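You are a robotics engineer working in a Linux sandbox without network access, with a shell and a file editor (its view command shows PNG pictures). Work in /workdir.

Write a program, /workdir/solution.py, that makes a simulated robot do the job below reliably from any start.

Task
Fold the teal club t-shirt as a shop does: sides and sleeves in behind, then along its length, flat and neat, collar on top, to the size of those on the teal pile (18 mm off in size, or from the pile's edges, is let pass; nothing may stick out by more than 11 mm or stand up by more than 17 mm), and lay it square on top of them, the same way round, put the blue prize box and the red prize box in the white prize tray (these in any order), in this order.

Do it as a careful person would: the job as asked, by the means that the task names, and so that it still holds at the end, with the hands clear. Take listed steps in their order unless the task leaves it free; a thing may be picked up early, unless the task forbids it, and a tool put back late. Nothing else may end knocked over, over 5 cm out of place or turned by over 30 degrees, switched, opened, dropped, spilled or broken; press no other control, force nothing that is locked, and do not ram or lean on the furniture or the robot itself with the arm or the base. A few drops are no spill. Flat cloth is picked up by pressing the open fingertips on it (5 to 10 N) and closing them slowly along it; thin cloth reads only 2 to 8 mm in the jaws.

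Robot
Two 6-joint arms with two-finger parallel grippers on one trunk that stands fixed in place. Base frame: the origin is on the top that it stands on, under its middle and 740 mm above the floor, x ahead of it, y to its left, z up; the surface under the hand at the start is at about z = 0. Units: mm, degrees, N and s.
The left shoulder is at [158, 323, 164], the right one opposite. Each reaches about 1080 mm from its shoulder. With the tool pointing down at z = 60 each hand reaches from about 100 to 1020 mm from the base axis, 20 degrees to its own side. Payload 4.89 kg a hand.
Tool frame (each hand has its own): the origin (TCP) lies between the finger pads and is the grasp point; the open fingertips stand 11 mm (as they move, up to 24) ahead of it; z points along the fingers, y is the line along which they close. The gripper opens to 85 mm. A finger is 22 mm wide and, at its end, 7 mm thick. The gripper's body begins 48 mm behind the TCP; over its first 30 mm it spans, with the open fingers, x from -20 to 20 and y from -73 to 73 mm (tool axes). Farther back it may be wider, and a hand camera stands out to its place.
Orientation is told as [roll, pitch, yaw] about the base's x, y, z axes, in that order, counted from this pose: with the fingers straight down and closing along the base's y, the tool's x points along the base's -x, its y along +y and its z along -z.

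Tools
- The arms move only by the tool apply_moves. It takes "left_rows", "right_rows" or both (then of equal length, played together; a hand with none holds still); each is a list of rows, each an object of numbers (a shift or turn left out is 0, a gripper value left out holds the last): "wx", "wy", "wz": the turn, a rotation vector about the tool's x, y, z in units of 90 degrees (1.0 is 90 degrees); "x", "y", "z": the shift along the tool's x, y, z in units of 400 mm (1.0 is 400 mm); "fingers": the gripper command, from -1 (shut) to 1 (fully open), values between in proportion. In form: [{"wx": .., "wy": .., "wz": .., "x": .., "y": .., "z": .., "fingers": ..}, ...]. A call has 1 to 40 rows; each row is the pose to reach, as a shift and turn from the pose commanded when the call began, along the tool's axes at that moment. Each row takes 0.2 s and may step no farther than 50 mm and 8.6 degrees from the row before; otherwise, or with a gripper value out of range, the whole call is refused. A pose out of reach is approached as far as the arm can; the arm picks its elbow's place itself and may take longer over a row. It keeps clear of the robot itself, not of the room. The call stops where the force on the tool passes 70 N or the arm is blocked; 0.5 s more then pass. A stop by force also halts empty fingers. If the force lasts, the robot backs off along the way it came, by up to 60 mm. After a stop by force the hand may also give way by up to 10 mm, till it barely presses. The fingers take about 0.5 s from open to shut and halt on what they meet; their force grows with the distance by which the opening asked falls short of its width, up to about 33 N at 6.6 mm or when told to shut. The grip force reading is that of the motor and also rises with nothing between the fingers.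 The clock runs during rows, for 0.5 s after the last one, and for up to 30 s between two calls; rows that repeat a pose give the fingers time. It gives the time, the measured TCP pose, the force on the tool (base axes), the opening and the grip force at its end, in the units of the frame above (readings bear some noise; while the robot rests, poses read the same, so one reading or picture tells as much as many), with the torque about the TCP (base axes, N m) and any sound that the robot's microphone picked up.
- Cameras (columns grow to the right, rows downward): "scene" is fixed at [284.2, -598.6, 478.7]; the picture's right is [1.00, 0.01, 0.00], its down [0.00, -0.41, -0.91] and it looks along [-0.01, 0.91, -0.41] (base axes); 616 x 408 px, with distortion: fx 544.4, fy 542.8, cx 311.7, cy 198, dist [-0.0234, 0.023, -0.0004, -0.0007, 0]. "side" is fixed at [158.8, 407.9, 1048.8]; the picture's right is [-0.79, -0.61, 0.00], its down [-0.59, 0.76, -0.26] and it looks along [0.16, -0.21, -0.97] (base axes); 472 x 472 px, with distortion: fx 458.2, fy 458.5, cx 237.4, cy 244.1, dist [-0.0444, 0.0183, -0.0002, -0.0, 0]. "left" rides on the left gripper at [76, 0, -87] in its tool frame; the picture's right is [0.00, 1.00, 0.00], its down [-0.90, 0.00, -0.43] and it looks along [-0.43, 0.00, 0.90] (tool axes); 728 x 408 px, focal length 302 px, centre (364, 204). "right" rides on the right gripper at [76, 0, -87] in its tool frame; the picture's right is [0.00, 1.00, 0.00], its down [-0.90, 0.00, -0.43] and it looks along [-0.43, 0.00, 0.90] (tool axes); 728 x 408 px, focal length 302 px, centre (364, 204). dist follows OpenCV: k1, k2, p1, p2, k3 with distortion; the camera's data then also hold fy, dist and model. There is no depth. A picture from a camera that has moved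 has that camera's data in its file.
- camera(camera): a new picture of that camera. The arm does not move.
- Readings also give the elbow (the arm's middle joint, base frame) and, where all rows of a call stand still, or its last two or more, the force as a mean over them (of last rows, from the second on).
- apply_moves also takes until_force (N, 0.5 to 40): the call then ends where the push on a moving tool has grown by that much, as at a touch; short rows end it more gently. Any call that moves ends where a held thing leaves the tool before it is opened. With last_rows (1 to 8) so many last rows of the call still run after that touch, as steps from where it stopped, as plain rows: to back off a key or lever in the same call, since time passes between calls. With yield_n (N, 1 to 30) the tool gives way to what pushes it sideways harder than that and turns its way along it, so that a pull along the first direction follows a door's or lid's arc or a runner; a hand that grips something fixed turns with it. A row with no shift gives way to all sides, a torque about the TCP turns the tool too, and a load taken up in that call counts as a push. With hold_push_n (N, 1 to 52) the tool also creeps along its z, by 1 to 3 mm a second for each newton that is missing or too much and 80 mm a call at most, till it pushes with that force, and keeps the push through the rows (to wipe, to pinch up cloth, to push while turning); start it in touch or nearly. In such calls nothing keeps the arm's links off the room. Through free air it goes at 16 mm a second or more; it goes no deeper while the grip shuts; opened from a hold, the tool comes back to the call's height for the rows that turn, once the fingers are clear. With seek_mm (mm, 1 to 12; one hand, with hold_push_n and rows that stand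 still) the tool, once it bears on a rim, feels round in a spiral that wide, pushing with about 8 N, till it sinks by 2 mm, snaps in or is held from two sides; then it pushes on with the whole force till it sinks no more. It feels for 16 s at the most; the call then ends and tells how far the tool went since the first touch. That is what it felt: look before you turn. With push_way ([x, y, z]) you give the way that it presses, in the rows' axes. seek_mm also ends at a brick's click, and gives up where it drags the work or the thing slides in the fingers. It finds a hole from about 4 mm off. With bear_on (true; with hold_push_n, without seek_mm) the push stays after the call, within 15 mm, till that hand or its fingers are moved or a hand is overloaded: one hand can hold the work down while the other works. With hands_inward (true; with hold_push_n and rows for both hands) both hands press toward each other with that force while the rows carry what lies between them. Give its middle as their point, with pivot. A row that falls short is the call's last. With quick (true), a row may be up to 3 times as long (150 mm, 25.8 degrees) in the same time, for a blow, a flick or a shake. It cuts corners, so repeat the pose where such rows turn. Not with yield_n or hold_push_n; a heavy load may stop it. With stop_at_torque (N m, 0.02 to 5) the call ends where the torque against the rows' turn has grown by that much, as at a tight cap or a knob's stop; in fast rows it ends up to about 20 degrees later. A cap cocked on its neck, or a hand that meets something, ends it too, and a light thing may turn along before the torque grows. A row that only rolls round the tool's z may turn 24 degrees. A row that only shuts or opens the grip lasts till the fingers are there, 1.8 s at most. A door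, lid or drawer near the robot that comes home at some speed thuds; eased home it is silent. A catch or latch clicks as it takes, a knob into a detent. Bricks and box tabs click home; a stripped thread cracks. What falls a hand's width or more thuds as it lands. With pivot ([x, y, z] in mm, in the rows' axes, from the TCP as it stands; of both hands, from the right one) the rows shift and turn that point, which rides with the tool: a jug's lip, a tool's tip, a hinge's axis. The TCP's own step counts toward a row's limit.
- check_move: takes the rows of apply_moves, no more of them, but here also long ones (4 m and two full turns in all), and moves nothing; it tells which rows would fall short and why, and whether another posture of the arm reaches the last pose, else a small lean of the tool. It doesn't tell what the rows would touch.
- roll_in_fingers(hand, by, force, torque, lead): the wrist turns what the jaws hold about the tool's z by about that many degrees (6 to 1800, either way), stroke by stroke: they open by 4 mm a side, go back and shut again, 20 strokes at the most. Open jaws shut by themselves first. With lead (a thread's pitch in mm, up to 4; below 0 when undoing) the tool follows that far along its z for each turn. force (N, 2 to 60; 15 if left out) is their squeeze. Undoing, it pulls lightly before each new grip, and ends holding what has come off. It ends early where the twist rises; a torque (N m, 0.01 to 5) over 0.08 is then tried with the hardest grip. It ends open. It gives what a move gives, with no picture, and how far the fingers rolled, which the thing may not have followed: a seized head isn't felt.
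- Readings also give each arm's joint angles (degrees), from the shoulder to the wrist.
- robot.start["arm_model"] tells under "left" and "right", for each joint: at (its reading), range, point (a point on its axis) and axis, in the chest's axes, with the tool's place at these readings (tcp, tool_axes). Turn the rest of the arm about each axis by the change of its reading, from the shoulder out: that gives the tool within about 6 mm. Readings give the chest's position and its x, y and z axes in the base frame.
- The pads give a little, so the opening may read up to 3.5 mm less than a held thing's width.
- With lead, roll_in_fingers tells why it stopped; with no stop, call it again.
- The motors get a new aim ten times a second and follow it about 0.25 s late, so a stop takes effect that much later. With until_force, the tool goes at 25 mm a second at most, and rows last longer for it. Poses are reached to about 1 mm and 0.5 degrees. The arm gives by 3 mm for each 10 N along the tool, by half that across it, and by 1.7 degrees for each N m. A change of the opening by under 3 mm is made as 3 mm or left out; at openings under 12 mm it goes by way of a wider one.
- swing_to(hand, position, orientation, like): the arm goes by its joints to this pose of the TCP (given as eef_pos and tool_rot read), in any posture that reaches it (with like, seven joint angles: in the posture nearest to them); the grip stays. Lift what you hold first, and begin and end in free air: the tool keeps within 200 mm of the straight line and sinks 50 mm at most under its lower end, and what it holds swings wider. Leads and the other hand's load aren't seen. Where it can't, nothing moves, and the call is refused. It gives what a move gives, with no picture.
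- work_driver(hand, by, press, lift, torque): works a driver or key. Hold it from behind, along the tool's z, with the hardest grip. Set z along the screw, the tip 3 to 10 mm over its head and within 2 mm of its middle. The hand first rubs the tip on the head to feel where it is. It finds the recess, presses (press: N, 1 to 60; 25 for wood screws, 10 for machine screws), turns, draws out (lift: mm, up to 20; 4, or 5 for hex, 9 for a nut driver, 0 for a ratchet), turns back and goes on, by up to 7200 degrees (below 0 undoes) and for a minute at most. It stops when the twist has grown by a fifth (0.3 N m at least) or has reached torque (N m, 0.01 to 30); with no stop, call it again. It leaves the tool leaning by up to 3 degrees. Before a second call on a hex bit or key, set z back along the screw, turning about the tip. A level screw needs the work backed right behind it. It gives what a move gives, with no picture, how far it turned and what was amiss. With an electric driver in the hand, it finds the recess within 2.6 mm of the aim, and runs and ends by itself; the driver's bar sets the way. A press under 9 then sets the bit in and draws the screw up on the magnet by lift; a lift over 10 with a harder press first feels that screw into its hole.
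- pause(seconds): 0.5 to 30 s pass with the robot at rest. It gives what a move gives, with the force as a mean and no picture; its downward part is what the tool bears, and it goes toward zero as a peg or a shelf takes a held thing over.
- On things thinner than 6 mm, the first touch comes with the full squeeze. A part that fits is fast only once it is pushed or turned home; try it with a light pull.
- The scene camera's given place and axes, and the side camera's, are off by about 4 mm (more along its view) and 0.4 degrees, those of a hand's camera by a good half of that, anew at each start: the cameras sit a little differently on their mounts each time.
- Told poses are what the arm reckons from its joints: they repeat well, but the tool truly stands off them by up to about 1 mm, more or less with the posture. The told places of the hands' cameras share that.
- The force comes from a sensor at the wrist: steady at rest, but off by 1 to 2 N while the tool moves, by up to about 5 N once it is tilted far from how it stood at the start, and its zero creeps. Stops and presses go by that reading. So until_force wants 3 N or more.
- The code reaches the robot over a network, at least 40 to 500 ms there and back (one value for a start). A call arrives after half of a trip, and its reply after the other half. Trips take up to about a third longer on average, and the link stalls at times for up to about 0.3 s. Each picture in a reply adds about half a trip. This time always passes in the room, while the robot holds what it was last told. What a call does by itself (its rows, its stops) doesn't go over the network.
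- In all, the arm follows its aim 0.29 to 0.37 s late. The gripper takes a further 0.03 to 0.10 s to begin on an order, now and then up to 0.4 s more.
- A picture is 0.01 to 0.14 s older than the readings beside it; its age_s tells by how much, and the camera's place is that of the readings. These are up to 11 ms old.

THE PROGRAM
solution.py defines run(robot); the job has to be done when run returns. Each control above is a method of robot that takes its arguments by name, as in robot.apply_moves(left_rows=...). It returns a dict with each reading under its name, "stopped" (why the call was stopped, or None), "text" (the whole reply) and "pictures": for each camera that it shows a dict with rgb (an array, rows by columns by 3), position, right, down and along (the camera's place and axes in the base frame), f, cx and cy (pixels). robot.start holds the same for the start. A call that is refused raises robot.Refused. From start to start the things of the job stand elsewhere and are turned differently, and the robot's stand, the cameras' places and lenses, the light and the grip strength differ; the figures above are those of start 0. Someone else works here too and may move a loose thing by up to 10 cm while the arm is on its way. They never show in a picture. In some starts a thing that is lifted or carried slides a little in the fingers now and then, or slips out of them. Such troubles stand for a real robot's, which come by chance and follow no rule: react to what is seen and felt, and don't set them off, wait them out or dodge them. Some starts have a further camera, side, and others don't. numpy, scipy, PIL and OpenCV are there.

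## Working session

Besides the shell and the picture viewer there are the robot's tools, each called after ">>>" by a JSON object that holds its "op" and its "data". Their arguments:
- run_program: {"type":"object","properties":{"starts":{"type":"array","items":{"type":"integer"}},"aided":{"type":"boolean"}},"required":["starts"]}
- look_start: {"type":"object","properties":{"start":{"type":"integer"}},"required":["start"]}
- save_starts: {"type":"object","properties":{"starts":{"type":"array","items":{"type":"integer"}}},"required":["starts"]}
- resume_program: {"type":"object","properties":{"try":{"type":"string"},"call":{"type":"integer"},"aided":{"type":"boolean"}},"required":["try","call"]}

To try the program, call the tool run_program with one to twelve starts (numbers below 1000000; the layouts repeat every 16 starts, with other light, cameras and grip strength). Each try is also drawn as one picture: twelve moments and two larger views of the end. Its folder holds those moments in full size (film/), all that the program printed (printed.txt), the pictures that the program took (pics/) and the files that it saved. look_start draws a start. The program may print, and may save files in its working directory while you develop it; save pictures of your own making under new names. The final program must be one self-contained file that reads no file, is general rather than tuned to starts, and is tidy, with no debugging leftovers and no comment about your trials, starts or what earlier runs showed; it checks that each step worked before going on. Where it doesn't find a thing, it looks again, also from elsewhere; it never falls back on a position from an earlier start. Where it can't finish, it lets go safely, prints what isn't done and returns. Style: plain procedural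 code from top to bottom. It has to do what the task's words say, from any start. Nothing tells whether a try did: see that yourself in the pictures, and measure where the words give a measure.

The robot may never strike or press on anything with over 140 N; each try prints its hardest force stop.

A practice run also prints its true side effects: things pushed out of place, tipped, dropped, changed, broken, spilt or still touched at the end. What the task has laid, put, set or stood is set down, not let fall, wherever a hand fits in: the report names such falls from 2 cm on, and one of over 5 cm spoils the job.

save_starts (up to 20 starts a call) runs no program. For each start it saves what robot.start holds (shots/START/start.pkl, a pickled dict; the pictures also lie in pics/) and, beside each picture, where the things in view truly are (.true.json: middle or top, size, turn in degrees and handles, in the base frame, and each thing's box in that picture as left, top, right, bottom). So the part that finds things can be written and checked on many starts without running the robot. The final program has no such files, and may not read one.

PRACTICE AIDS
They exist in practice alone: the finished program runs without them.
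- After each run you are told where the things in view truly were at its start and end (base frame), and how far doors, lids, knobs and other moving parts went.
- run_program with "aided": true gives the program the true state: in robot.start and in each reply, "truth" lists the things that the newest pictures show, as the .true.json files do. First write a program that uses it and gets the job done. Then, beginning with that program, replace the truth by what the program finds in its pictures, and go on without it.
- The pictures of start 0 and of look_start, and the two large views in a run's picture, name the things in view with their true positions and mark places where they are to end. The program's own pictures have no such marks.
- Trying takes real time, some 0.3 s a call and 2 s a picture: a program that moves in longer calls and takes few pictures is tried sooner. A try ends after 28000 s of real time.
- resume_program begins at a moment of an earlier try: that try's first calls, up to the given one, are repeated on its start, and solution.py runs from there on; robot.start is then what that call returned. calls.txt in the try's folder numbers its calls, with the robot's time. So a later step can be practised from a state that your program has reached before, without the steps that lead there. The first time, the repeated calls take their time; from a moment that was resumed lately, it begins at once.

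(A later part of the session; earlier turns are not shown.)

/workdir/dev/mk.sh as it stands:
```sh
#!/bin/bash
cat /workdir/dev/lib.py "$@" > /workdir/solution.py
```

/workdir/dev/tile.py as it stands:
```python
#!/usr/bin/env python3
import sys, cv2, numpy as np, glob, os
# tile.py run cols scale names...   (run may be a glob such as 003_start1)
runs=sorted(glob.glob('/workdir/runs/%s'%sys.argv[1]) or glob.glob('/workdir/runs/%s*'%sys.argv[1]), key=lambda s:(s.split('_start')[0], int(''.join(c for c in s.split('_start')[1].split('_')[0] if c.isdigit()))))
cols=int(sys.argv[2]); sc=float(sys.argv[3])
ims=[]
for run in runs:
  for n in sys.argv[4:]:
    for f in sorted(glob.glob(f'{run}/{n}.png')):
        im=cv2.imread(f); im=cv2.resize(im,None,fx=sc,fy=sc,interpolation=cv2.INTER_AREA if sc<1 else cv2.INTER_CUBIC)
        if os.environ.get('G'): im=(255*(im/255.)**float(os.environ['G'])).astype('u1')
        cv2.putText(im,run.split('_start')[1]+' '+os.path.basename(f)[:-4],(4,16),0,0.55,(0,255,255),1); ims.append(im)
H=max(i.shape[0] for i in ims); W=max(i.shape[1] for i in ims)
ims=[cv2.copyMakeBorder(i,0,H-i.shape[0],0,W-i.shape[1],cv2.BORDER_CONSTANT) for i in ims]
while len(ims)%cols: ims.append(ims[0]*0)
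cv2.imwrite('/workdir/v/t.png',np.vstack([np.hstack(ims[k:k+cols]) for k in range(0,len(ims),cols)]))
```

View /workdir/v/t.png

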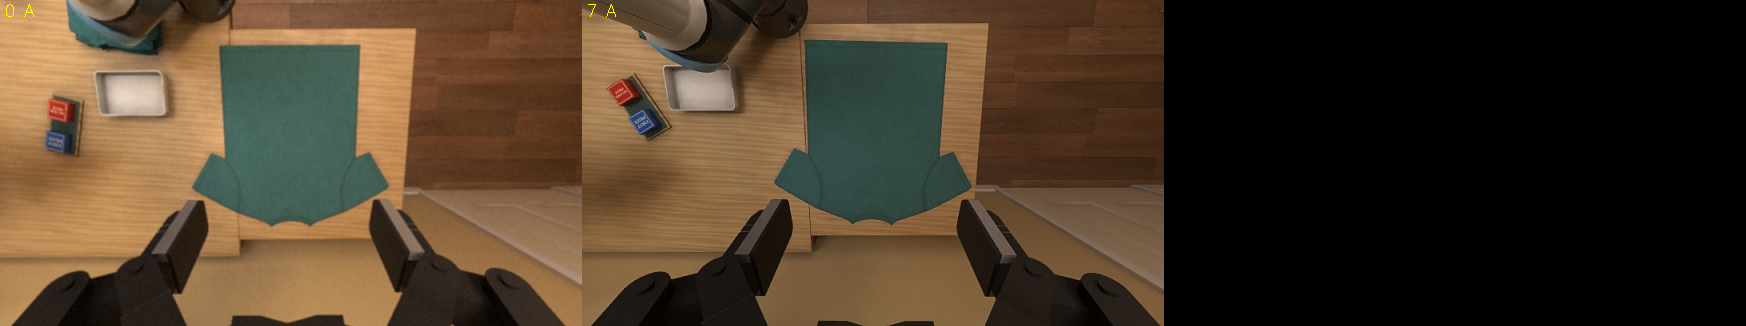

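```bash
cd /workdir/dev; cat > lib.py <<'EOF'
import numpy as np, cv2, pickle, time, os, re
from scipy.spatial.transform import Rotation as Rot
from scipy.spatial import cKDTree
from scipy.optimize import least_squares
DOWN = np.diag([-1.0, 1.0, -1.0])
S = {}
def log(*a):
    with open('log.txt', 'a') as f: print(*a, file=f)
def extra(r):
    return ' | '.join(l for l in r['text'].split('\n') if not l.startswith(('clock','left_','right_','chest','left joints','right joints','stopped')))
def startno(): return int(re.search(r'start(\d+)', os.getcwd()).group(1))
def init(robot):
    S['robot'] = robot; S['r'] = robot.start; S['n'] = 0; S['cal']={}
def unit(deg): return np.array([np.cos(np.radians(deg)), np.sin(np.radians(deg))])
def at(xy, z, yaw=0, tilt=0, toward=0):
    return np.array([xy[0], xy[1], z, yaw, *(tilt*unit(toward))], float)
def axes(q):
    return (Rot.from_rotvec([q[5], -q[4], 0], degrees=True)*Rot.from_euler('z', q[3], degrees=True)).as_matrix() @ DOWN
def pose(h):
    r = S['r']; R = Rot.from_euler('xyz', r[h+'_tool_rot'], degrees=True).as_matrix() @ DOWN
    z = R[:, 2]; tilt = np.degrees(np.arccos(np.clip(-z[2], -1, 1)))
    q = at(r[h+'_eef_pos'], r[h+'_eef_pos'][2], 0, tilt, np.degrees(np.arctan2(z[1], z[0])))
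    D = axes(q).T @ R; yaw = -np.degrees(np.arctan2(D[1, 0], D[0, 0]))
    j = r[h+'_joint angles']; near = (j[6]-j[0])*(1 if h == 'left' else -1)
    q[3] = near+(yaw-near+180) % 360-180
    return q
def brief(r, hs):
    s = 't=%.1f' % r['clock']
    for h in hs:
        s += ' %s q=%s F=%s w=%s g=%s' % (h[0], np.round(pose(h),1).tolist(), r[h+'_ft_force'], r[h+'_width'], r[h+'_gripper_force'])
    if r.get('stopped'): s += ' STOP ' + str(r['stopped'])[:90]
    return s
def rows_for(h, path):
    q0 = pose(h); A = axes(q0); rows = []
    for q, w in path:
        d = A.T @ (q[:3]-q0[:3])/400; v = Rot.from_matrix(A.T @ axes(q)).as_rotvec(degrees=True)/90
        row = dict(zip(('x', 'y', 'z', 'wx', 'wy', 'wz'), map(float, (*d, *v))))
        if w is not None: row['fingers'] = float(np.clip(w/42.5-1, -1, 1))
        rows.append(row)
    return rows
def send(h, path, **kw):
    r = S['robot'].apply_moves(**{h+'_rows': rows_for(h, path)}, **kw); S['r'] = r; S['n'] += 1
    log('[%d]' % S['n'], brief(r, [h]), extra(r))
    return r
def turn_between(a, b): return np.degrees(Rot.from_matrix(axes(a).T @ axes(b)).magnitude())
def move(h, ways, w=None, step=48, turn=8.2, rest=0, **kw):
    if isinstance(ways, np.ndarray): ways = [ways]
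    path = []; a = pose(h)
    for b in ways:
        n = int(max(1, np.ceil(np.linalg.norm(b[:3]-a[:3])/step), np.ceil(np.linalg.norm(b[3:]-a[3:])/turn)))
        path += [a+(b-a)*i/n for i in range(1, n+1)]; a = b
    path += [a]*rest
    while path:
        a = pose(h); m = 0
        while m < min(40, len(path)) and turn_between(a, path[m]) < 170: m += 1
        r = send(h, [(q, w) for q in path[:m]], **kw)
        if r['stopped'] or np.linalg.norm(pose(h)-path[m-1]) > 8: return False
        path = path[m:]
    return True
def check(h, ways):
    r = S['robot'].check_move(**{h+'_rows': rows_for(h, [(q, None) for q in ways])}); S['n'] += 1
    return r['text']
def snap(cam, name):
    r = S['robot'].camera(camera=cam); S['n'] += 1
    pic = r['pictures'][cam]
    pickle.dump(dict(pic=pic, truth=r.get('truth')), open(name+'.pkl', 'wb'))
    cv2.imwrite(name+'.png', pic['rgb'][:, :, ::-1]); S['truth'] = r.get('truth')
    return pic
def truth(name='teal club t-shirt', r=None):
    for o in (r['truth'] if r else S['truth']) or []:
        if o['name'] == name: return o
def project(pic, P):
    d = np.asarray(P, float)-pic['position']
    z = d@pic['along']; x = d@pic['right']/z; y = d@pic['down']/z
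    if 'dist' in pic:
        k1, k2, p1, p2, k3 = pic['dist']; r2 = x*x+y*y; g = 1+k1*r2+k2*r2**2+k3*r2**3
        x, y = x*g+2*p1*x*y+p2*(r2+2*x*x), y*g+p1*(r2+2*y*y)+2*p2*x*y
    u = pic['f']*x+pic['cx']; v = pic.get('fy', pic['f'])*y+pic['cy']
    return np.where(z > 1, u, -1e4), np.where(z > 1, v, -1e4)
def topview(pic, x0, x1, y0, y1, z=0, res=1.0):
    xs = np.arange(x1, x0, -res); ys = np.arange(y1, y0, -res)
    X, Y = np.meshgrid(xs, ys, indexing='ij')
    u, v = project(pic, np.dstack([X, Y, np.full_like(X, z)]))
    return cv2.remap(pic['rgb'], u.astype('f4'), v.astype('f4'), cv2.INTER_LINEAR)
EOF
cat > e4.py <<'EOF'
def run(robot):
    init(robot); t0=time.time()
    t=truth(r=robot.start); c=np.array(t['centre'])[:2]
    def v(h,name,q):
        move(h,q,85,rest=2); snap(h,name)
    v('left','A',at(c+[-20,0],560,0,15,180))
    v('left','B',at(c+[20,0],560,180,15,0))
    v('left','C',at(c+[60,120],200,90))
    move('left',at([300,780],350,30))
    v('right','P1',at([150,190],330,0,25,180))
    v('right','P2',at([300,110],330,0,15,180))
    v('right','P3',at([380,110],330,180,15,0))
    move('right',at([500,-200],330,90))
    for q in [at([260,560],27),at([290,480],27),at([270,440],27),at([204,660],27,0,50,90),at([300,660],27,0,50,90),at([260,660],27,0,50,90),at([206,201],300,-90),at([206,201],70,-90)]:
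        log(q,check('left',[q]))
    print('real',time.time()-t0)
EOF
./mk.sh e4.py
```

```text
(no output)
```

>>> {"op": "run_program", "data": {"starts": [0,5,7,12], "aided": true}}

```text
start 0: the program ran to its end; ended at 29 s after 24 calls; force stops 0; side effects: none; picture: runs/006_start0/film.png
truly, at the start (base frame, mm): teal club t-shirt middle [449.0, 625.0, 2.0], its own corners (two of the hem, then the upper outer ends) [[189.0, 443.0, 2.0], [189.0, 807.0, 3.0], [576.0, 900.0, 3.0], [576.0, 350.0, 3.0]], the middle of its top edge [673.0, 625.0, 2.0], 100% lying open; blue prize box middle [432.0, 4.0, 20.0], turned -105.0 degrees; prize tray top [310.0, 220.0, 4.0], turned -90.0 degrees; red prize box middle [351.0, 26.0, 20.0], turned -105.0 degrees; prize board middle [391.0, 15.0, 4.0], turned -105.0 degrees; white prize tray middle [310.0, 220.0, 18.0], turned -90.0 degrees; folded club t-shirt middle [84.0, 201.0, 31.0], turned -93.0 degrees; folded club t-shirt middle [93.0, 201.0, 10.0], turned -96.0 degrees
truly, at the end (base frame, mm): teal club t-shirt middle [449.0, 625.0, 2.0], its own corners (two of the hem, then the upper outer ends) [[189.0, 443.0, 2.0], [189.0, 807.0, 3.0], [576.0, 900.0, 3.0], [576.0, 350.0, 3.0]], the middle of its top edge [673.0, 625.0, 2.0], 100% lying open; blue prize box middle [432.0, 4.0, 20.0], turned -105.0 degrees; prize tray top [310.0, 220.0, 4.0], turned -90.0 degrees; red prize box middle [351.0, 26.0, 20.0], turned -105.0 degrees; prize board middle [391.0, 15.0, 4.0], turned -105.0 degrees
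real 37.64845395088196

start 5: the program ran to its end; ended at 30 s after 24 calls; force stops 0; side effects: none; picture: runs/006_start5/film.png
truly, at the start (base frame, mm): teal club t-shirt middle [412.0, 650.0, 2.0], its own corners (two of the hem, then the upper outer ends) [[144.0, 479.0, 2.0], [161.0, 843.0, 3.0], [551.0, 918.0, 3.0], [526.0, 370.0, 3.0]], the middle of its top edge [636.0, 639.0, 2.0], 100% lying open; blue prize box middle [369.0, 58.0, 20.0], turned 28.0 degrees; prize tray top [309.0, 217.0, 4.0], turned -89.0 degrees; red prize box middle [409.0, -16.0, 20.0], turned 28.0 degrees; prize board middle [389.0, 21.0, 4.0], turned 28.0 degrees; white prize tray middle [309.0, 217.0, 18.0], turned -89.0 degrees
truly, at the end (base frame, mm): teal club t-shirt middle [412.0, 650.0, 2.0], its own corners (two of the hem, then the upper outer ends) [[144.0, 479.0, 2.0], [161.0, 843.0, 3.0], [551.0, 918.0, 3.0], [526.0, 370.0, 3.0]], the middle of its top edge [636.0, 639.0, 2.0], 100% lying open; blue prize box middle [369.0, 58.0, 20.0], turned 28.0 degrees; prize tray top [309.0, 217.0, 4.0], turned -89.0 degrees; red prize box middle [409.0, -16.0, 20.0], turned 28.0 degrees; prize board middle [389.0, 21.0, 4.0], turned 28.0 degrees
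real 41.36365079879761

start 7: the program ran to its end; ended at 34 s after 24 calls; force stops 0; side effects: none; picture: runs/006_start7/film.png
truly, at the start (base frame, mm): teal club t-shirt middle [403.0, 659.0, 2.0], its own corners (two of the hem, then the upper outer ends) [[139.0, 483.0, 2.0], [148.0, 847.0, 3.0], [537.0, 930.0, 3.0], [523.0, 381.0, 3.0]], the middle of its top edge [627.0, 653.0, 2.0], 100% lying open; blue prize box middle [344.0, 56.0, 20.0], turned -62.0 degrees; prize tray top [260.0, 220.0, 4.0], turned -90.0 degrees; red prize box middle [270.0, 16.0, 20.0], turned -62.0 degrees; prize board middle [307.0, 36.0, 4.0], turned -62.0 degrees; white prize tray middle [260.0, 220.0, 18.0], turned -90.0 degrees
truly, at the end (base frame, mm): teal club t-shirt middle [403.0, 659.0, 2.0], its own corners (two of the hem, then the upper outer ends) [[139.0, 483.0, 2.0], [148.0, 847.0, 3.0], [537.0, 930.0, 3.0], [523.0, 381.0, 3.0]], the middle of its top edge [627.0, 653.0, 2.0], 100% lying open; blue prize box middle [344.0, 56.0, 20.0], turned -62.0 degrees; prize tray top [260.0, 220.0, 4.0], turned -90.0 degrees; red prize box middle [270.0, 16.0, 20.0], turned -62.0 degrees; prize board middle [307.0, 36.0, 4.0], turned -62.0 degrees
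real 43.36608147621155

start 12: the program ran to its end; ended at 34 s after 24 calls; force stops 0; side effects: none; picture: runs/006_start12/film.png
truly, at the start (base frame, mm): teal club t-shirt middle [430.0, 664.0, 2.0], its own corners (two of the hem, then the upper outer ends) [[169.0, 483.0, 2.0], [172.0, 848.0, 3.0], [559.0, 937.0, 3.0], [555.0, 389.0, 3.0]], the middle of its top edge [654.0, 662.0, 2.0], 100% lying open; blue prize box middle [348.0, 63.0, 20.0], turned -17.0 degrees; prize tray top [310.0, 224.0, 4.0], turned -87.0 degrees; red prize box middle [323.0, -17.0, 20.0], turned -17.0 degrees; prize board middle [336.0, 23.0, 4.0], turned -17.0 degrees; white prize tray middle [310.0, 224.0, 18.0], turned -87.0 degrees
truly, at the end (base frame, mm): teal club t-shirt middle [430.0, 664.0, 2.0], its own corners (two of the hem, then the upper outer ends) [[169.0, 483.0, 2.0], [172.0, 848.0, 3.0], [559.0, 937.0, 3.0], [555.0, 389.0, 3.0]], the middle of its top edge [654.0, 662.0, 2.0], 100% lying open; blue prize box middle [348.0, 63.0, 20.0], turned -17.0 degrees; prize tray top [310.0, 224.0, 4.0], turned -87.0 degrees; red prize box middle [323.0, -17.0, 20.0], turned -17.0 degrees; prize board middle [336.0, 23.0, 4.0], turned -17.0 degrees
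real 43.206568479537964
```

```bash
cd /workdir/dev; ./tile.py '006_start[07]' 3 0.8 A B C 'P?'; cut -c1-400 ../runs/006_start0/log.txt
```

```text
[1] t=2.3 l q=[429.1, 624.7, 559.4, -0.1, -15.1, -0.1] F=[1.0, -1.2, -0.5] w=85.2 g=0.1 
[3] t=7.3 l q=[465.9, 625.3, 560.5, 164.5, 12.6, -0.0] F=[-0.7, 1.0, 0.8] w=85.2 g=0.0 
[4] t=8.8 l q=[468.3, 625.2, 560.3, 180.0, 15.0, 0.1] F=[-1.0, 0.7, 1.2] w=85.2 g=0.1 
[6] t=12.4 l q=[509.0, 744.8, 200.0, 90.0, 0.0, 0.0] F=[0.6, -0.4, 0.1] w=85.2 g=0.3 
[8] t=14.9 l q=[300.2, 780.1, 350.1, 29.9, 0.0, 0.1] F=[0.6, -0.3, 0.4] w=85.2 g=0.1 
[9] t=17.2 r q=[150.0, 189.5, 330.1, 0.2, -25.2, 0.0] F=[0.2, 1.3, 0.5] w=85.2 g=0.1 
[11] t=19.1 r q=[299.4, 109.7, 330.3, -0.1, -14.8, 0.1] F=[0.1, 0.7, 0.0] w=85.2 g=0.1 
[13] t=24.1 r q=[373.5, 110.1, 330.0, 164.5, 12.2, -0.2] F=[-1.3, -0.5, -0.3] w=85.2 g=0.0 
[14] t=25.6 r q=[379.5, 110.4, 329.8, 179.8, 15.2, 0.1] F=[-1.0, -0.2, -0.6] w=85.2 g=0.0 
[16] t=28.8 r q=[500.1, -200.8, 331.0, 89.8, 0.0, 0.1] F=[-0.2, 0.7, -0.7] w=85.2 g=0.1 
[260. 560.  27.   0.   0.   0.] left hand would fall short: row 1 (row 1: the arm would meet the robot's body; short by 5.0 mm and 0.0 degrees; no clear posture reaches the last pose from here; it does with the tool turned by [-15.0, 0.0, 0.0] degrees about the base axes)
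[290. 480.  27.   0.   0.   0.] left hand would fall short: row 1 (row 1: the arm would meet the robot's body; short by 14.0 mm and 1.0 degrees; no clear posture reaches the last pose from here; it does with the tool turned by [-15.0, 0.0, 0.0] degrees about the base axes)
[270. 440.  27.   0.   0.   0.] left hand would fall short: row 1 (row 1: the arm would meet the robot's body; short by 44.0 mm and 3.0 degrees; no clear posture reaches the last pose from here; it does with the tool turned by [-11.0, 11.0, 0.0] degrees about the base axes)
[2.040000e+02 6.600000e+02 2.700000e+01 0.000000e+00 3.061617e-15
 5.000000e+01] left hand would fall short: row 1 (row 1: the arm would meet the robot's body; short by 112.0 mm and 18.0 degrees; no clear posture reaches the last pose from here; it does with the tool turned by [-11.0, 7.0, 8.0] degrees about the base axes)
[3.000000e+02 6.600000e+02 2.700000e+01 0.000000e+00 3.061617e-15
 5.000000e+01] left hand would fall short: row 1 (row 1: the arm would meet the robot's body; short by 56.0 mm and 9.0 degrees; no clear posture reaches the last pose from here; it does with the tool turned by [-11.0, 7.0, 8.0] degrees about the base axes)
[2.600000e+02 6.600000e+02 2.700000e+01 0.000000e+00 3.061617e-15
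 5.000000e+01] left hand would fall short: row 1 (row 1: the arm would meet the robot's body; short by 85.0 mm and 14.0 degrees; another posture of the arm reaches the last pose)
[206. 201. 300. -90.   0.   0.] left hand would fall short: row 1 (row 1: the arm would meet the robot's body; short by 235.0 mm and 48.0 degrees; another posture of the arm reaches the last pose)
[206. 201.  70. -90.   0.   0.] left hand would fall short: row 1 (row 1: the arm would meet the robot's body; short by 305.0 mm and 56.0 degrees; another posture of the arm reaches the last pose)
```

View /workdir/v/t.png

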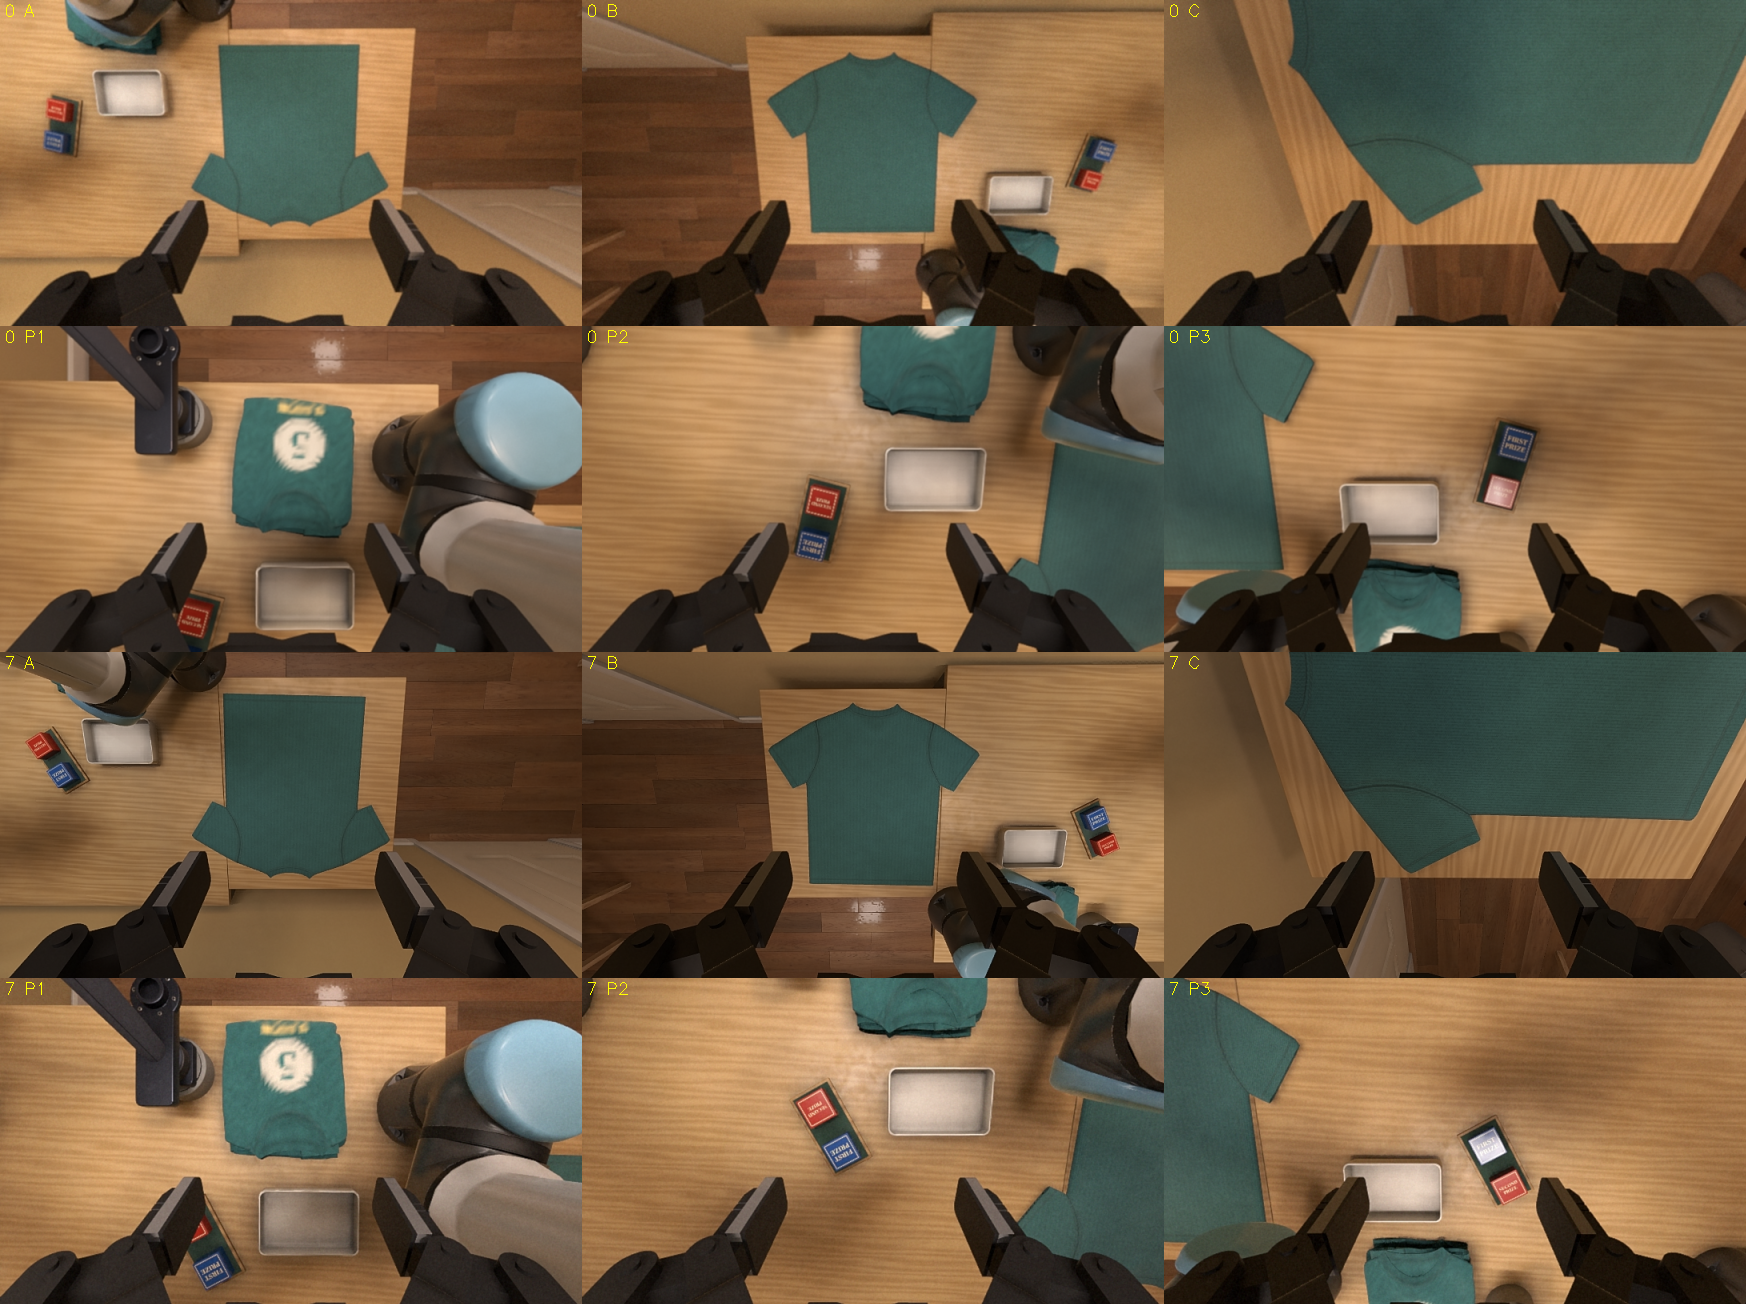

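```bash
cd /workdir/dev; cat > vis.py <<'EOF'
FINGERS = [np.array([[0, 408], [0, 400], [60, 325], [150, 305], [215, 255], [228, 241], [258, 241], [265, 275], [238, 375], [275, 408]]),]
FINGERS.append(np.c_[728-FINGERS[0][:, 0], FINGERS[0][:, 1]]+[-8, 0])
FINGERS.append(np.array([[270, 408], [280, 376], [440, 376], [450, 408]]))
def mounted(pic, e):
    B = np.array([pic['right'], pic['down'], pic['along']]).T
    C = B @ Rot.from_rotvec(e[3:6], degrees=True).as_matrix()
    return dict(pic, position=pic['position']+B@e[:3], right=C[:, 0], down=C[:, 1], along=C[:, 2])
def onplane(pic, uv, z):
    d = np.outer((uv[:, 0]-pic['cx'])/pic['f'], pic['right'])+np.outer((uv[:, 1]-pic['cy'])/pic['f'], pic['down'])+pic['along']
    return (pic['position']+d*((z-pic['position'][2])/d[:, 2])[:, None])[:, :2]
def plan(pic, centre, half, z):
    g = np.arange(-half, half+1.0); X, Y = np.meshgrid(g+centre[0], g+centre[1])
    u, v = project(pic, np.dstack([X, Y, np.full_like(X, z)])); u = u.astype('f4'); v = v.astype('f4')
    free = np.zeros(pic['rgb'].shape[:2], 'u1'); free[2:-2, 2:-2] = 1
    if 'dist' not in pic:
        for poly in FINGERS: cv2.fillPoly(free, [poly], 0)
        free = cv2.erode(free, np.ones((7, 7), 'u1'))
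    return cv2.remap(pic['rgb'].astype('f4'), u, v, cv2.INTER_LINEAR), cv2.remap(free, u, v, cv2.INTER_NEAREST) > 0
def outline(pic, centre, z=3, half=450):
    im, seen = plan(pic, centre, half, z); im = cv2.GaussianBlur(im, (0, 0), 1.2)
    r, g, b = im[..., 0], im[..., 1], im[..., 2]
    m = ((g > r) & seen).astype('u1')
    m = cv2.morphologyEx(m, cv2.MORPH_OPEN, np.ones((3, 3), 'u1'))
    cs = cv2.findContours(m, cv2.RETR_EXTERNAL, cv2.CHAIN_APPROX_NONE)[0]
    cs = [c for c in cs if cv2.contourArea(c) > 5000]
    if not cs: return None
    c = max(cs, key=lambda c: cv2.pointPolygonTest(c, (half, half), True))[:, 0]
    ok = cv2.erode(seen.astype('u1'), np.ones((9, 9), 'u1'), borderValue=0)[c[:, 1], c[:, 0]] > 0
    return c-half+np.asarray(centre, float), ok
def normals(p, k=5):
    t = np.roll(p, -k, 0)-np.roll(p, k, 0); t /= np.linalg.norm(t, axis=1)[:, None]+1e-9
    return np.c_[-t[:, 1], t[:, 0]]
def calibrate(pics, centre, z=3):
    views = []
    for pic in pics:
        p, ok = outline(pic, centre, z); n = normals(p)
        uv = np.c_[project(pic, np.c_[p, np.full(len(p), z)])]
        views.append((pic, uv[ok], n[ok], np.linalg.norm(np.c_[p, np.full(len(p), z)][ok]-pic['position'], axis=1)/pic['f']))
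    def points(e): return [onplane(mounted(pic, e), uv, z)+n*(e[6]*s)[:, None] for pic, uv, n, s in views]
    e = np.zeros(7); spread = np.array([2.5]*3+[0.25]*3+[0.5])
    for reach in (20, 8, 4, 3):
        P = points(e); pairs = []
        for a in range(len(P)):
            tree = cKDTree(P[a])
            for b in range(a+1, len(P)):
                j = np.arange(0, len(P[b]), 6); d, i = tree.query(P[b][j])
                k = (d < reach) & ((views[a][2][i]*views[b][2][j]).sum(1) > 0.9)
                pairs.append((a, b, i[k], j[k]))
        def miss(e):
            P = points(e)
            return np.concatenate([((P[a][i]-P[b][j])*views[a][2][i]).sum(1)/4 for a, b, i, j in pairs]+[e/spread])
        e = least_squares(miss, e).x
    return e, np.std(miss(e)[:-7])*4
EOF
cat > m2.py <<'EOF'
exec(open('lib.py').read()); exec(open('vis.py').read())
T=np.array([(0,180),(296,180),(281,219),(382,278),(452,151),(499,57),(482,0)],float)
ims=[]
for s in (0,5,7,12):
    L=lambda n:pickle.load(open(f'/workdir/runs/006_start{s}/{n}.pkl','rb'))
    t=[o for o in L('A')['truth'] if o['name'].startswith('teal')][0]; c=t['centre'][:2]
    oc=np.array(t['own_corners'])[:,:2]; o=(oc[0]+oc[1])/2; u=(oc[2]+oc[3])/2-o; u/=np.linalg.norm(u); v=np.array([-u[1],u[0]])
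    for names in ('','AB','ABC'):
        t0=time.time()
        e,sd=calibrate([L(n)['pic'] for n in names],c) if names else (np.zeros(7),0)
        out=[]
        for n in 'AB':
            p,ok=outline(mounted(L(n)['pic'],e),c); q=np.c_[(p-o)@u,(p-o)@v]
            f=lambda m,k:np.round(q[m,k].mean(),1)
            out.append([f((q[:,0]<20)&(abs(q[:,1])<150),0), f((abs(q[:,0]-60)<30)&(q[:,1]>0),1), f((abs(q[:,0]-60)<30)&(q[:,1]<0),1), f((abs(q[:,0]-240)<30)&(q[:,1]>0),1), f((abs(q[:,0]-240)<30)&(q[:,1]<0),1), f((q[:,0]>400)&(abs(q[:,1])<10),0)])
        print(s,names,np.round(e,2),round(sd,2),np.array(out).tolist(),round(time.time()-t0,1))
    print([tuple(x) for x in np.round(cv2.approxPolyDP(q.astype('f4'),3,True)[:,0]).astype(int).tolist()])
EOF
python3 m2.py
```

```text
0  [0. 0. 0. 0. 0. 0. 0.] 0 [[5.6, 170.0, -184.8, 171.3, -184.0, 479.1], [5.0, 180.0, -174.8, 181.3, -174.1, 479.4]] 0.2
0 AB [ 2.03 -0.2   0.02 -0.01  0.24  0.02  0.02] 0.43 [[5.5, 175.0, -179.9, 176.3, -179.0, 479.1], [5.1, 175.0, -180.0, 176.3, -179.0, 479.4]] 0.2
0 ABC [ 1.78 -1.63 -2.01 -0.12  0.25  0.11  0.57] 0.49 [[4.7, 176.0, -179.9, 176.9, -180.0, 479.7], [4.2, 176.0, -180.1, 177.0, -179.7, 480.0]] 0.3
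[(382, -276), (371, -275), (284, -220), (296, -189), (293, -181), (7, -179), (3, 160), (6, 175), (291, 178), (296, 184), (284, 219), (371, 274), (377, 275), (386, 268), (443, 173), (484, 71), (495, 57), (484, 34), (480, 9), (483, -28), (495, -59), (485, -71), (446, -172)]
5  [0. 0. 0. 0. 0. 0. 0.] 0 [[0.4, 175.5, -181.6, 175.6, -181.6, 476.9], [2.4, 179.5, -176.8, 180.1, -177.2, 479.9]] 0.1
5 AB [ 1.39  0.26  0.08 -0.08  0.06 -0.01  0.03] 0.57 [[1.6, 177.5, -179.4, 177.8, -179.5, 478.3], [1.0, 177.4, -178.9, 177.9, -179.4, 478.3]] 0.2
5 ABC [ 2.28 -1.52  0.68 -0.21 -0.01  0.03  0.45] 0.55 [[1.9, 177.4, -178.8, 177.6, -179.1, 478.1], [1.1, 177.5, -178.8, 177.7, -179.3, 478.3]] 0.3
[(380, -275), (368, -275), (281, -220), (293, -188), (288, -180), (2, -180), (-1, 30), (4, 176), (289, 178), (294, 186), (281, 213), (283, 220), (370, 274), (384, 268), (445, 167), (481, 73), (492, 58), (481, 28), (478, 3), (481, -31), (494, -58), (478, -80), (445, -169)]
7  [0. 0. 0. 0. 0. 0. 0.] 0 [[-1.2, 182.1, -177.4, 181.3, -178.0, 476.6], [6.4, 180.1, -178.1, 180.1, -179.3, 484.7]] 0.1
7 AB [-0.05  0.89  0.1  -0.23 -0.06 -0.01  0.03] 0.43 [[2.5, 181.2, -178.0, 180.5, -178.8, 480.7], [2.1, 181.1, -177.8, 180.9, -178.9, 481.6]] 0.2
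7 ABC [-1.14 -0.09  1.4  -0.29  0.05 -0.22  0.25] 0.45 [[3.0, 179.9, -178.3, 180.1, -178.5, 480.6], [2.6, 179.9, -178.1, 180.5, -178.5, 480.6]] 0.3
[(381, -275), (369, -274), (282, -219), (294, -183), (289, -179), (4, -176), (4, 179), (290, 181), (294, 187), (281, 215), (284, 223), (371, 277), (379, 277), (388, 269), (448, 168), (483, 77), (496, 59), (486, 38), (480, 10), (483, -26), (496, -57), (482, -77), (441, -179)]
12  [0. 0. 0. 0. 0. 0. 0.] 0 [[-1.1, 180.6, -181.1, 180.0, -182.0, 481.5], [1.2, 185.0, -176.1, 184.9, -177.2, 483.7]] 0.1
12 AB [ 1.52 -0.11  0.04 -0.11  0.07 -0.01  0.04] 0.47 [[0.1, 182.8, -178.7, 182.1, -180.0, 482.5], [-0.3, 182.8, -178.6, 182.3, -179.7, 482.3]] 0.2
12 ABC [ 0.67 -0.77  7.18 -0.12  0.15 -0.26  0.37] 0.51 [[3.0, 179.9, -177.7, 180.1, -178.0, 480.5], [2.5, 179.9, -177.5, 180.2, -178.0, 479.9]] 0.3
[(379, -275), (370, -274), (281, -217), (295, -183), (291, -179), (4, -175), (3, 179), (291, 181), (294, 187), (281, 216), (284, 223), (372, 278), (385, 272), (442, 176), (479, 84), (495, 60), (483, 34), (479, 8), (482, -22), (495, -57), (480, -78), (447, -167)]
```

```bash
cd /workdir/dev; cat > act.py <<'EOF'
def cross(a, b): return a[0]*b[1]-a[1]*b[0]
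def perp(u): return np.array([-u[1], u[0]])
def angle(u): return np.degrees(np.arctan2(u[1], u[0]))
def fit_line(p):
    c = p.mean(0); u = np.linalg.svd(p-c, full_matrices=False)[2][0]
    return c, u*np.sign(u@(p[-1]-p[0]))
def meet(l, m): return l[0]+l[1]*cross(m[0]-l[0], m[1])/cross(l[1], m[1])
def corner(p, i, near=8, far=45):
    """corner of the closed outline p around index i; returns point and the two edge directions leaving it"""
    n = len(p); l = fit_line(p[np.arange(i+near, i+far) % n]); m = fit_line(p[np.arange(i-near, i-far, -1) % n])
    if abs(cross(l[1], m[1])) < 0.3: return p[i], l[1], m[1]
    return meet(l, m), l[1], m[1]
def overview(name, c=None, z=3):
    c = S['c'] if c is None else c
    move('left', at(c+[-20, 0], 520, 0, 15, 180), 85, rest=2)
    pic = mounted(snap('left', name), S['cal']['left']); log(name, truth())
    cv2.imwrite(name+'_top.png', topview(pic, 100, 760, 320, 960, z=z)[:, :, ::-1])
    S['pic'] = pic
    return outline(pic, c, z)[0]
def survey(c):
    S['c'] = c; pics = []
    for n, q in (('B', at(c+[20, 0], 520, 160, 15, -20)), ('A', at(c+[-20, 0], 520, 0, 15, 180))):
        move('left', q, 85, rest=2); pics.append(snap('left', n))
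    e, sd = calibrate(pics, c); S['cal']['left'] = e; log('cal', e, sd)
    return outline(mounted(pics[-1], e), c)[0]
def hem_corner(p, u, s):
    i = np.argmax(p@(-0.6*u+s*perp(u))-1e3*(p@u > (p@u).min()+150))
    c, d1, d2 = corner(p, i)
    return (c, d1, d2) if d1@u > d2@u else (c, d2, d1)      # corner, along seam, along hem
def cuff(p, u, s):
    i = np.argmax(p@(0.15*u+s*perp(u))-1e3*(p@u < (p@u).min()+230))
    c, d1, d2 = corner(p, i, 8, 70)
    return (c, d1, d2) if d1@u < d2@u else (c, d2, d1)      # upper corner, along cuff, along top
def frame(p):
    u = np.array([1.0, 0]); l = hem_corner(p, u, 1)[0]; r = hem_corner(p, u, -1)[0]; o = (l+r)/2
    u = (cuff(p, u, 1)[0]+cuff(p, u, -1)[0])/2-o; u /= np.linalg.norm(u)
    return o, u
def pinch(h, xy, yaw, w=22, force=7, z=26, tilt=0, toward=0):
    ok = move(h, [at(xy, 80, yaw, tilt, toward), at(xy, z+5, yaw, tilt, toward)], w)
    q = pose(h)
    ws = [w]*4+list(np.arange(w-5, 11.9, -5))+[0]*3
    r = send(h, [(q, x) for x in ws], hold_push_n=force)
    return r[h+'_width']
def arc(a, b, hgt, n=12):
    out = []
    for s in np.linspace(0, 1, n+1)[1:]:
        q = a+(b-a)*(1-np.cos(np.pi*s))/2; q[2] += hgt*np.sin(np.pi*s); out.append(q)
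    return out
def release(h, w=24, wipe=None):
    q = pose(h); z = axes(q)[:, 2]; send(h, [(q, w)]*2)
    a = q.copy()
    if wipe is None: a[:3] -= z*25
    else: a[:3] += wipe
    b = a.copy(); b[2] += 60
    move(h, [a, b], w, step=20)
def wrap(a, near=0, per=180): return near+(a-near+per/2) % per-per/2
EOF
cat > e5.py <<'EOF'
def run(robot):
    init(robot); k=startno()//16; t0=time.time()
    p=survey(np.array(truth(r=robot.start)['centre'][:2])); o,u=frame(p); v=perp(u); Y=angle(u); log('frame',o,Y)
    P=lambda a,b:o+a*u+b*v
    def sleeve(p,s,al,d,hgt):
        c,e1,e2=cuff(p,u,s); n=perp(e1)*np.sign(perp(e1)@e2)
        g=c+e1*117*(1-al)+n*9; yaw=wrap(angle(e1),Y)
        q=np.array([281,219])+al*np.array([101,59])-9*np.array([-0.5,0.866])
        log('cuff',c,yaw,pinch('left',g,yaw))
        move('left',arc(pose('left'),at(P(q[0]+d,s*(215-q[1])),28,Y-s*30,50,Y+s*90),hgt),step=30)
        release('left')
    def hem(p,s,a,hgt,tilt=0,toward=0,d=0,ex=0):
        c,e1,e2=hem_corner(p,u,s); n=perp(e1)*np.sign(perp(e1)@e2)
        g=c+e1*a+n*9; yaw=wrap(angle(e1),Y)
        log('hem',c,yaw,pinch('left',g,yaw))
        move('left',arc(pose('left'),at(P(a+d,s*(215-170-ex)),32,Y,tilt,toward),hgt,10),step=30)
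        snap('left','hold%d'%S['n'])
        release('left',wipe=np.r_[-s*v*35,0])
    if k==0: sleeve(p,1,0.5,25,95); p=overview('l1'); hem(p,1,14,45); overview('l2')
    if k==1: sleeve(p,1,0.65,25,100); p=overview('l1'); hem(p,1,60,45,15,90); overview('l2')
    if k==2: hem(p,1,14,50); p=overview('l1'); sleeve(p,1,0.5,0,95); overview('l2')
    if k==3: hem(p,1,90,50,20,90); p=overview('l1'); sleeve(p,1,0.6,0,95); overview('l2')
    print('real',time.time()-t0)
EOF
./mk.sh vis.py act.py e5.py
```

```text
(no output)
```

>>> {"op": "run_program", "data": {"starts": [0,16,32,48], "aided": true}}

```text
start 0: the program ran to its end; ended at 53 s after 19 calls; force stops 0; side effects: none; picture: runs/007_start0/film.png
truly, at the start (base frame, mm): teal club t-shirt middle [449.0, 625.0, 2.0], its own corners (two of the hem, then the upper outer ends) [[189.0, 443.0, 2.0], [189.0, 807.0, 3.0], [576.0, 900.0, 3.0], [576.0, 350.0, 3.0]], the middle of its top edge [673.0, 625.0, 2.0], 100% lying open; blue prize box middle [432.0, 4.0, 20.0], turned -105.0 degrees; prize tray top [310.0, 220.0, 4.0], turned -90.0 degrees; red prize box middle [351.0, 26.0, 20.0], turned -105.0 degrees; prize board middle [391.0, 15.0, 4.0], turned -105.0 degrees; white prize tray middle [310.0, 220.0, 18.0], turned -90.0 degrees; folded club t-shirt middle [84.0, 201.0, 31.0], turned -93.0 degrees; folded club t-shirt middle [93.0, 201.0, 10.0], turned -96.0 degrees
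truly, at the end (base frame, mm): teal club t-shirt middle [447.0, 594.0, 5.0], its own corners (two of the hem, then the upper outer ends) [[188.0, 446.0, 2.0], [194.0, 657.0, 16.0], [597.0, 601.0, 10.0], [576.0, 356.0, 2.0]], the middle of its top edge [667.0, 630.0, 2.0], 78% lying open; blue prize box middle [432.0, 4.0, 20.0], turned -105.0 degrees; prize tray top [310.0, 220.0, 4.0], turned -90.0 degrees; red prize box middle [351.0, 26.0, 20.0], turned -105.0 degrees; prize board middle [391.0, 15.0, 4.0], turned -105.0 degrees; white prize tray middle [310.0, 220.0, 18.0], turned -90.0 degrees; folded club t-shirt middle [84.0, 201.0, 31.0], turned -93.0 degrees; folded club t-shirt middle [93.0, 201.0, 10.0], turned -96.0 degrees
real 875.8359892368317

start 16: the program ran to its end; ended at 54 s after 19 calls; force stops 0; side effects: none; picture: runs/007_start16/film.png
truly, at the start (base frame, mm): teal club t-shirt middle [449.0, 625.0, 2.0], its own corners (two of the hem, then the upper outer ends) [[189.0, 443.0, 2.0], [189.0, 807.0, 3.0], [576.0, 900.0, 3.0], [576.0, 350.0, 3.0]], the middle of its top edge [673.0, 625.0, 2.0], 100% lying open; blue prize box middle [432.0, 4.0, 20.0], turned -105.0 degrees; prize tray top [310.0, 220.0, 4.0], turned -90.0 degrees; red prize box middle [351.0, 26.0, 20.0], turned -105.0 degrees; prize board middle [391.0, 15.0, 4.0], turned -105.0 degrees; white prize tray middle [310.0, 220.0, 18.0], turned -90.0 degrees
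truly, at the end (base frame, mm): teal club t-shirt middle [449.0, 593.0, 4.0], its own corners (two of the hem, then the upper outer ends) [[192.0, 443.0, 2.0], [193.0, 647.0, 19.0], [588.0, 583.0, 10.0], [576.0, 357.0, 1.0]], the middle of its top edge [669.0, 629.0, 2.0], 78% lying open; blue prize box middle [432.0, 4.0, 20.0], turned -105.0 degrees; prize tray top [310.0, 220.0, 4.0], turned -90.0 degrees; red prize box middle [351.0, 26.0, 20.0], turned -105.0 degrees; prize board middle [391.0, 15.0, 4.0], turned -105.0 degrees; white prize tray middle [310.0, 220.0, 18.0], turned -90.0 degrees
real 1020.9777615070343

start 32: the program ran to its end; ended at 58 s after 19 calls; force stops 0; side effects: none; picture: runs/007_start32/film.png
truly, at the start (base frame, mm): teal club t-shirt middle [449.0, 625.0, 2.0], its own corners (two of the hem, then the upper outer ends) [[189.0, 443.0, 2.0], [189.0, 807.0, 3.0], [576.0, 900.0, 3.0], [576.0, 350.0, 3.0]], the middle of its top edge [673.0, 625.0, 2.0], 100% lying open; blue prize box middle [432.0, 4.0, 20.0], turned -105.0 degrees; prize tray top [310.0, 220.0, 4.0], turned -90.0 degrees; red prize box middle [351.0, 26.0, 20.0], turned -105.0 degrees; prize board middle [391.0, 15.0, 4.0], turned -105.0 degrees; white prize tray middle [310.0, 220.0, 18.0], turned -90.0 degrees
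truly, at the end (base frame, mm): teal club t-shirt middle [443.0, 595.0, 4.0], its own corners (two of the hem, then the upper outer ends) [[183.0, 450.0, 2.0], [202.0, 635.0, 19.0], [568.0, 582.0, 15.0], [571.0, 356.0, 2.0]], the middle of its top edge [662.0, 628.0, 2.0], 78% lying open; blue prize box middle [432.0, 4.0, 20.0], turned -105.0 degrees; prize tray top [310.0, 220.0, 4.0], turned -90.0 degrees; red prize box middle [351.0, 26.0, 20.0], turned -105.0 degrees; prize board middle [391.0, 15.0, 4.0], turned -105.0 degrees; white prize tray middle [310.0, 220.0, 18.0], turned -90.0 degrees
real 991.5028743743896

start 48: the program ran to its end; ended at 55 s after 19 calls; force stops 0; side effects: none; picture: runs/007_start48/film.png
truly, at the start (base frame, mm): teal club t-shirt middle [449.0, 625.0, 2.0], its own corners (two of the hem, then the upper outer ends) [[189.0, 443.0, 2.0], [189.0, 807.0, 3.0], [576.0, 900.0, 3.0], [576.0, 350.0, 3.0]], the middle of its top edge [673.0, 625.0, 2.0], 100% lying open; blue prize box middle [432.0, 4.0, 20.0], turned -105.0 degrees; prize tray top [310.0, 220.0, 4.0], turned -90.0 degrees; red prize box middle [351.0, 26.0, 20.0], turned -105.0 degrees; prize board middle [391.0, 15.0, 4.0], turned -105.0 degrees; white prize tray middle [310.0, 220.0, 18.0], turned -90.0 degrees
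truly, at the end (base frame, mm): teal club t-shirt middle [444.0, 601.0, 4.0], its own corners (two of the hem, then the upper outer ends) [[184.0, 453.0, 2.0], [198.0, 705.0, 11.0], [565.0, 588.0, 12.0], [570.0, 356.0, 3.0]], the middle of its top edge [665.0, 626.0, 2.0], 81% lying open; blue prize box middle [432.0, 4.0, 20.0], turned -105.0 degrees; prize tray top [310.0, 220.0, 4.0], turned -90.0 degrees; red prize box middle [351.0, 26.0, 20.0], turned -105.0 degrees; prize board middle [391.0, 15.0, 4.0], turned -105.0 degrees; white prize tray middle [310.0, 220.0, 18.0], turned -90.0 degrees
real 888.2938470840454
```

```bash
cd /workdir/dev; G=0.7 ./tile.py 007 4 0.72 'l?_top'; cut -c1-200 ../runs/007_start16/log.txt
```

```text
[1] t=5.2 l q=[469.6, 624.4, 520.4, 160.0, 14.0, -5.1] F=[-0.1, -0.7, -0.4] w=85.3 g=0.0 
[3] t=10.4 l q=[428.8, 625.5, 519.6, -0.2, -14.9, -0.2] F=[0.0, 0.1, -0.3] w=85.3 g=0.2 
cal [ 1.33331819e+00  1.94310477e+00  1.62834601e-01 -1.91379492e-01
  7.10289572e-02 -1.72015696e-03 -3.73672811e-03] 0.4084574198586157
frame [191.9861804  625.57694543] 0.02598758239910844
[5] t=14.2 l q=[540.4, 879.5, 31.9, 32.4, 0.0, 0.4] F=[0.0, -0.1, 0.7] w=22.0 g=0.1 
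[6] t=21.9 l q=[540.9, 879.8, 26.6, 32.3, 0.3, 0.3] F=[0.9, -1.3, 6.8] w=4.3 g=13.7 
cuff [571.         907.45463866] 32.264108397069876 4.3
[7] t=26.7 l q=[568.0, 591.1, 26.4, -29.8, -0.2, 50.1] F=[-1.0, 2.3, 7.5] w=3.5 g=10.7 
[8] t=28.9 l q=[568.1, 590.9, 27.5, -29.7, -0.2, 50.3] F=[-0.5, 1.0, 5.4] w=24.1 g=0.2 
[9] t=30.6 l q=[568.1, 572.3, 99.6, -29.9, -0.3, 49.7] F=[0.0, 1.0, 1.3] w=23.5 g=0.0 
[10] t=33.8 l q=[430.2, 625.1, 521.1, -0.1, -15.2, 0.2] F=[-0.1, 0.5, 0.1] w=85.3 g=0.0 
l1 {'name': 'teal club t-shirt', 'centre': [451.0, 598.0, 4.0], 'corners': [[192.0, 443.0, 2.0], [581.0, 358.0, 2.0], [661.0, 729.0, 5.0], [235.0, 797.0, 2.0]], 'top_z': 30.0, 'own_corners': [[192.0, 
[12] t=37.4 l q=[283.2, 753.7, 30.6, -31.8, 0.2, -0.1] F=[0.0, -0.2, 0.2] w=22.0 g=0.0 
[13] t=44.9 l q=[282.8, 753.9, 26.6, -31.7, 0.1, -0.2] F=[-1.1, -0.3, 5.1] w=4.3 g=14.9 
hem [235.73461578 793.81035748] -31.683453065858956 4.3
[14] t=47.7 l q=[252.1, 670.0, 30.5, 0.2, -0.2, 15.1] F=[0.1, -0.2, 3.1] w=4.1 g=13.0 
[16] t=49.1 l q=[252.0, 670.3, 30.0, 0.2, -0.2, 15.1] F=[0.2, 0.8, 3.2] w=24.1 g=0.0 
[17] t=50.1 l q=[251.8, 661.2, 30.0, 0.2, -0.2, 15.1] F=[0.4, 0.8, 1.7] w=24.1 g=0.1 left hand out of reach, approached as far as the arm can: row 1 (row 1: the arm would meet the robot's body; short 
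[18] t=53.4 l q=[428.3, 625.2, 519.5, 0.1, -15.0, -0.0] F=[-0.2, 0.1, -0.2] w=85.3 g=0.1 
l2 {'name': 'teal club t-shirt', 'centre': [449.0, 593.0, 4.0], 'corners': [[190.0, 706.0, 10.0], [192.0, 443.0, 2.0], [576.0, 357.0, 1.0], [658.0, 733.0, 7.0]], 'top_z': 30.0, 'own_corners': [[192.0,
```

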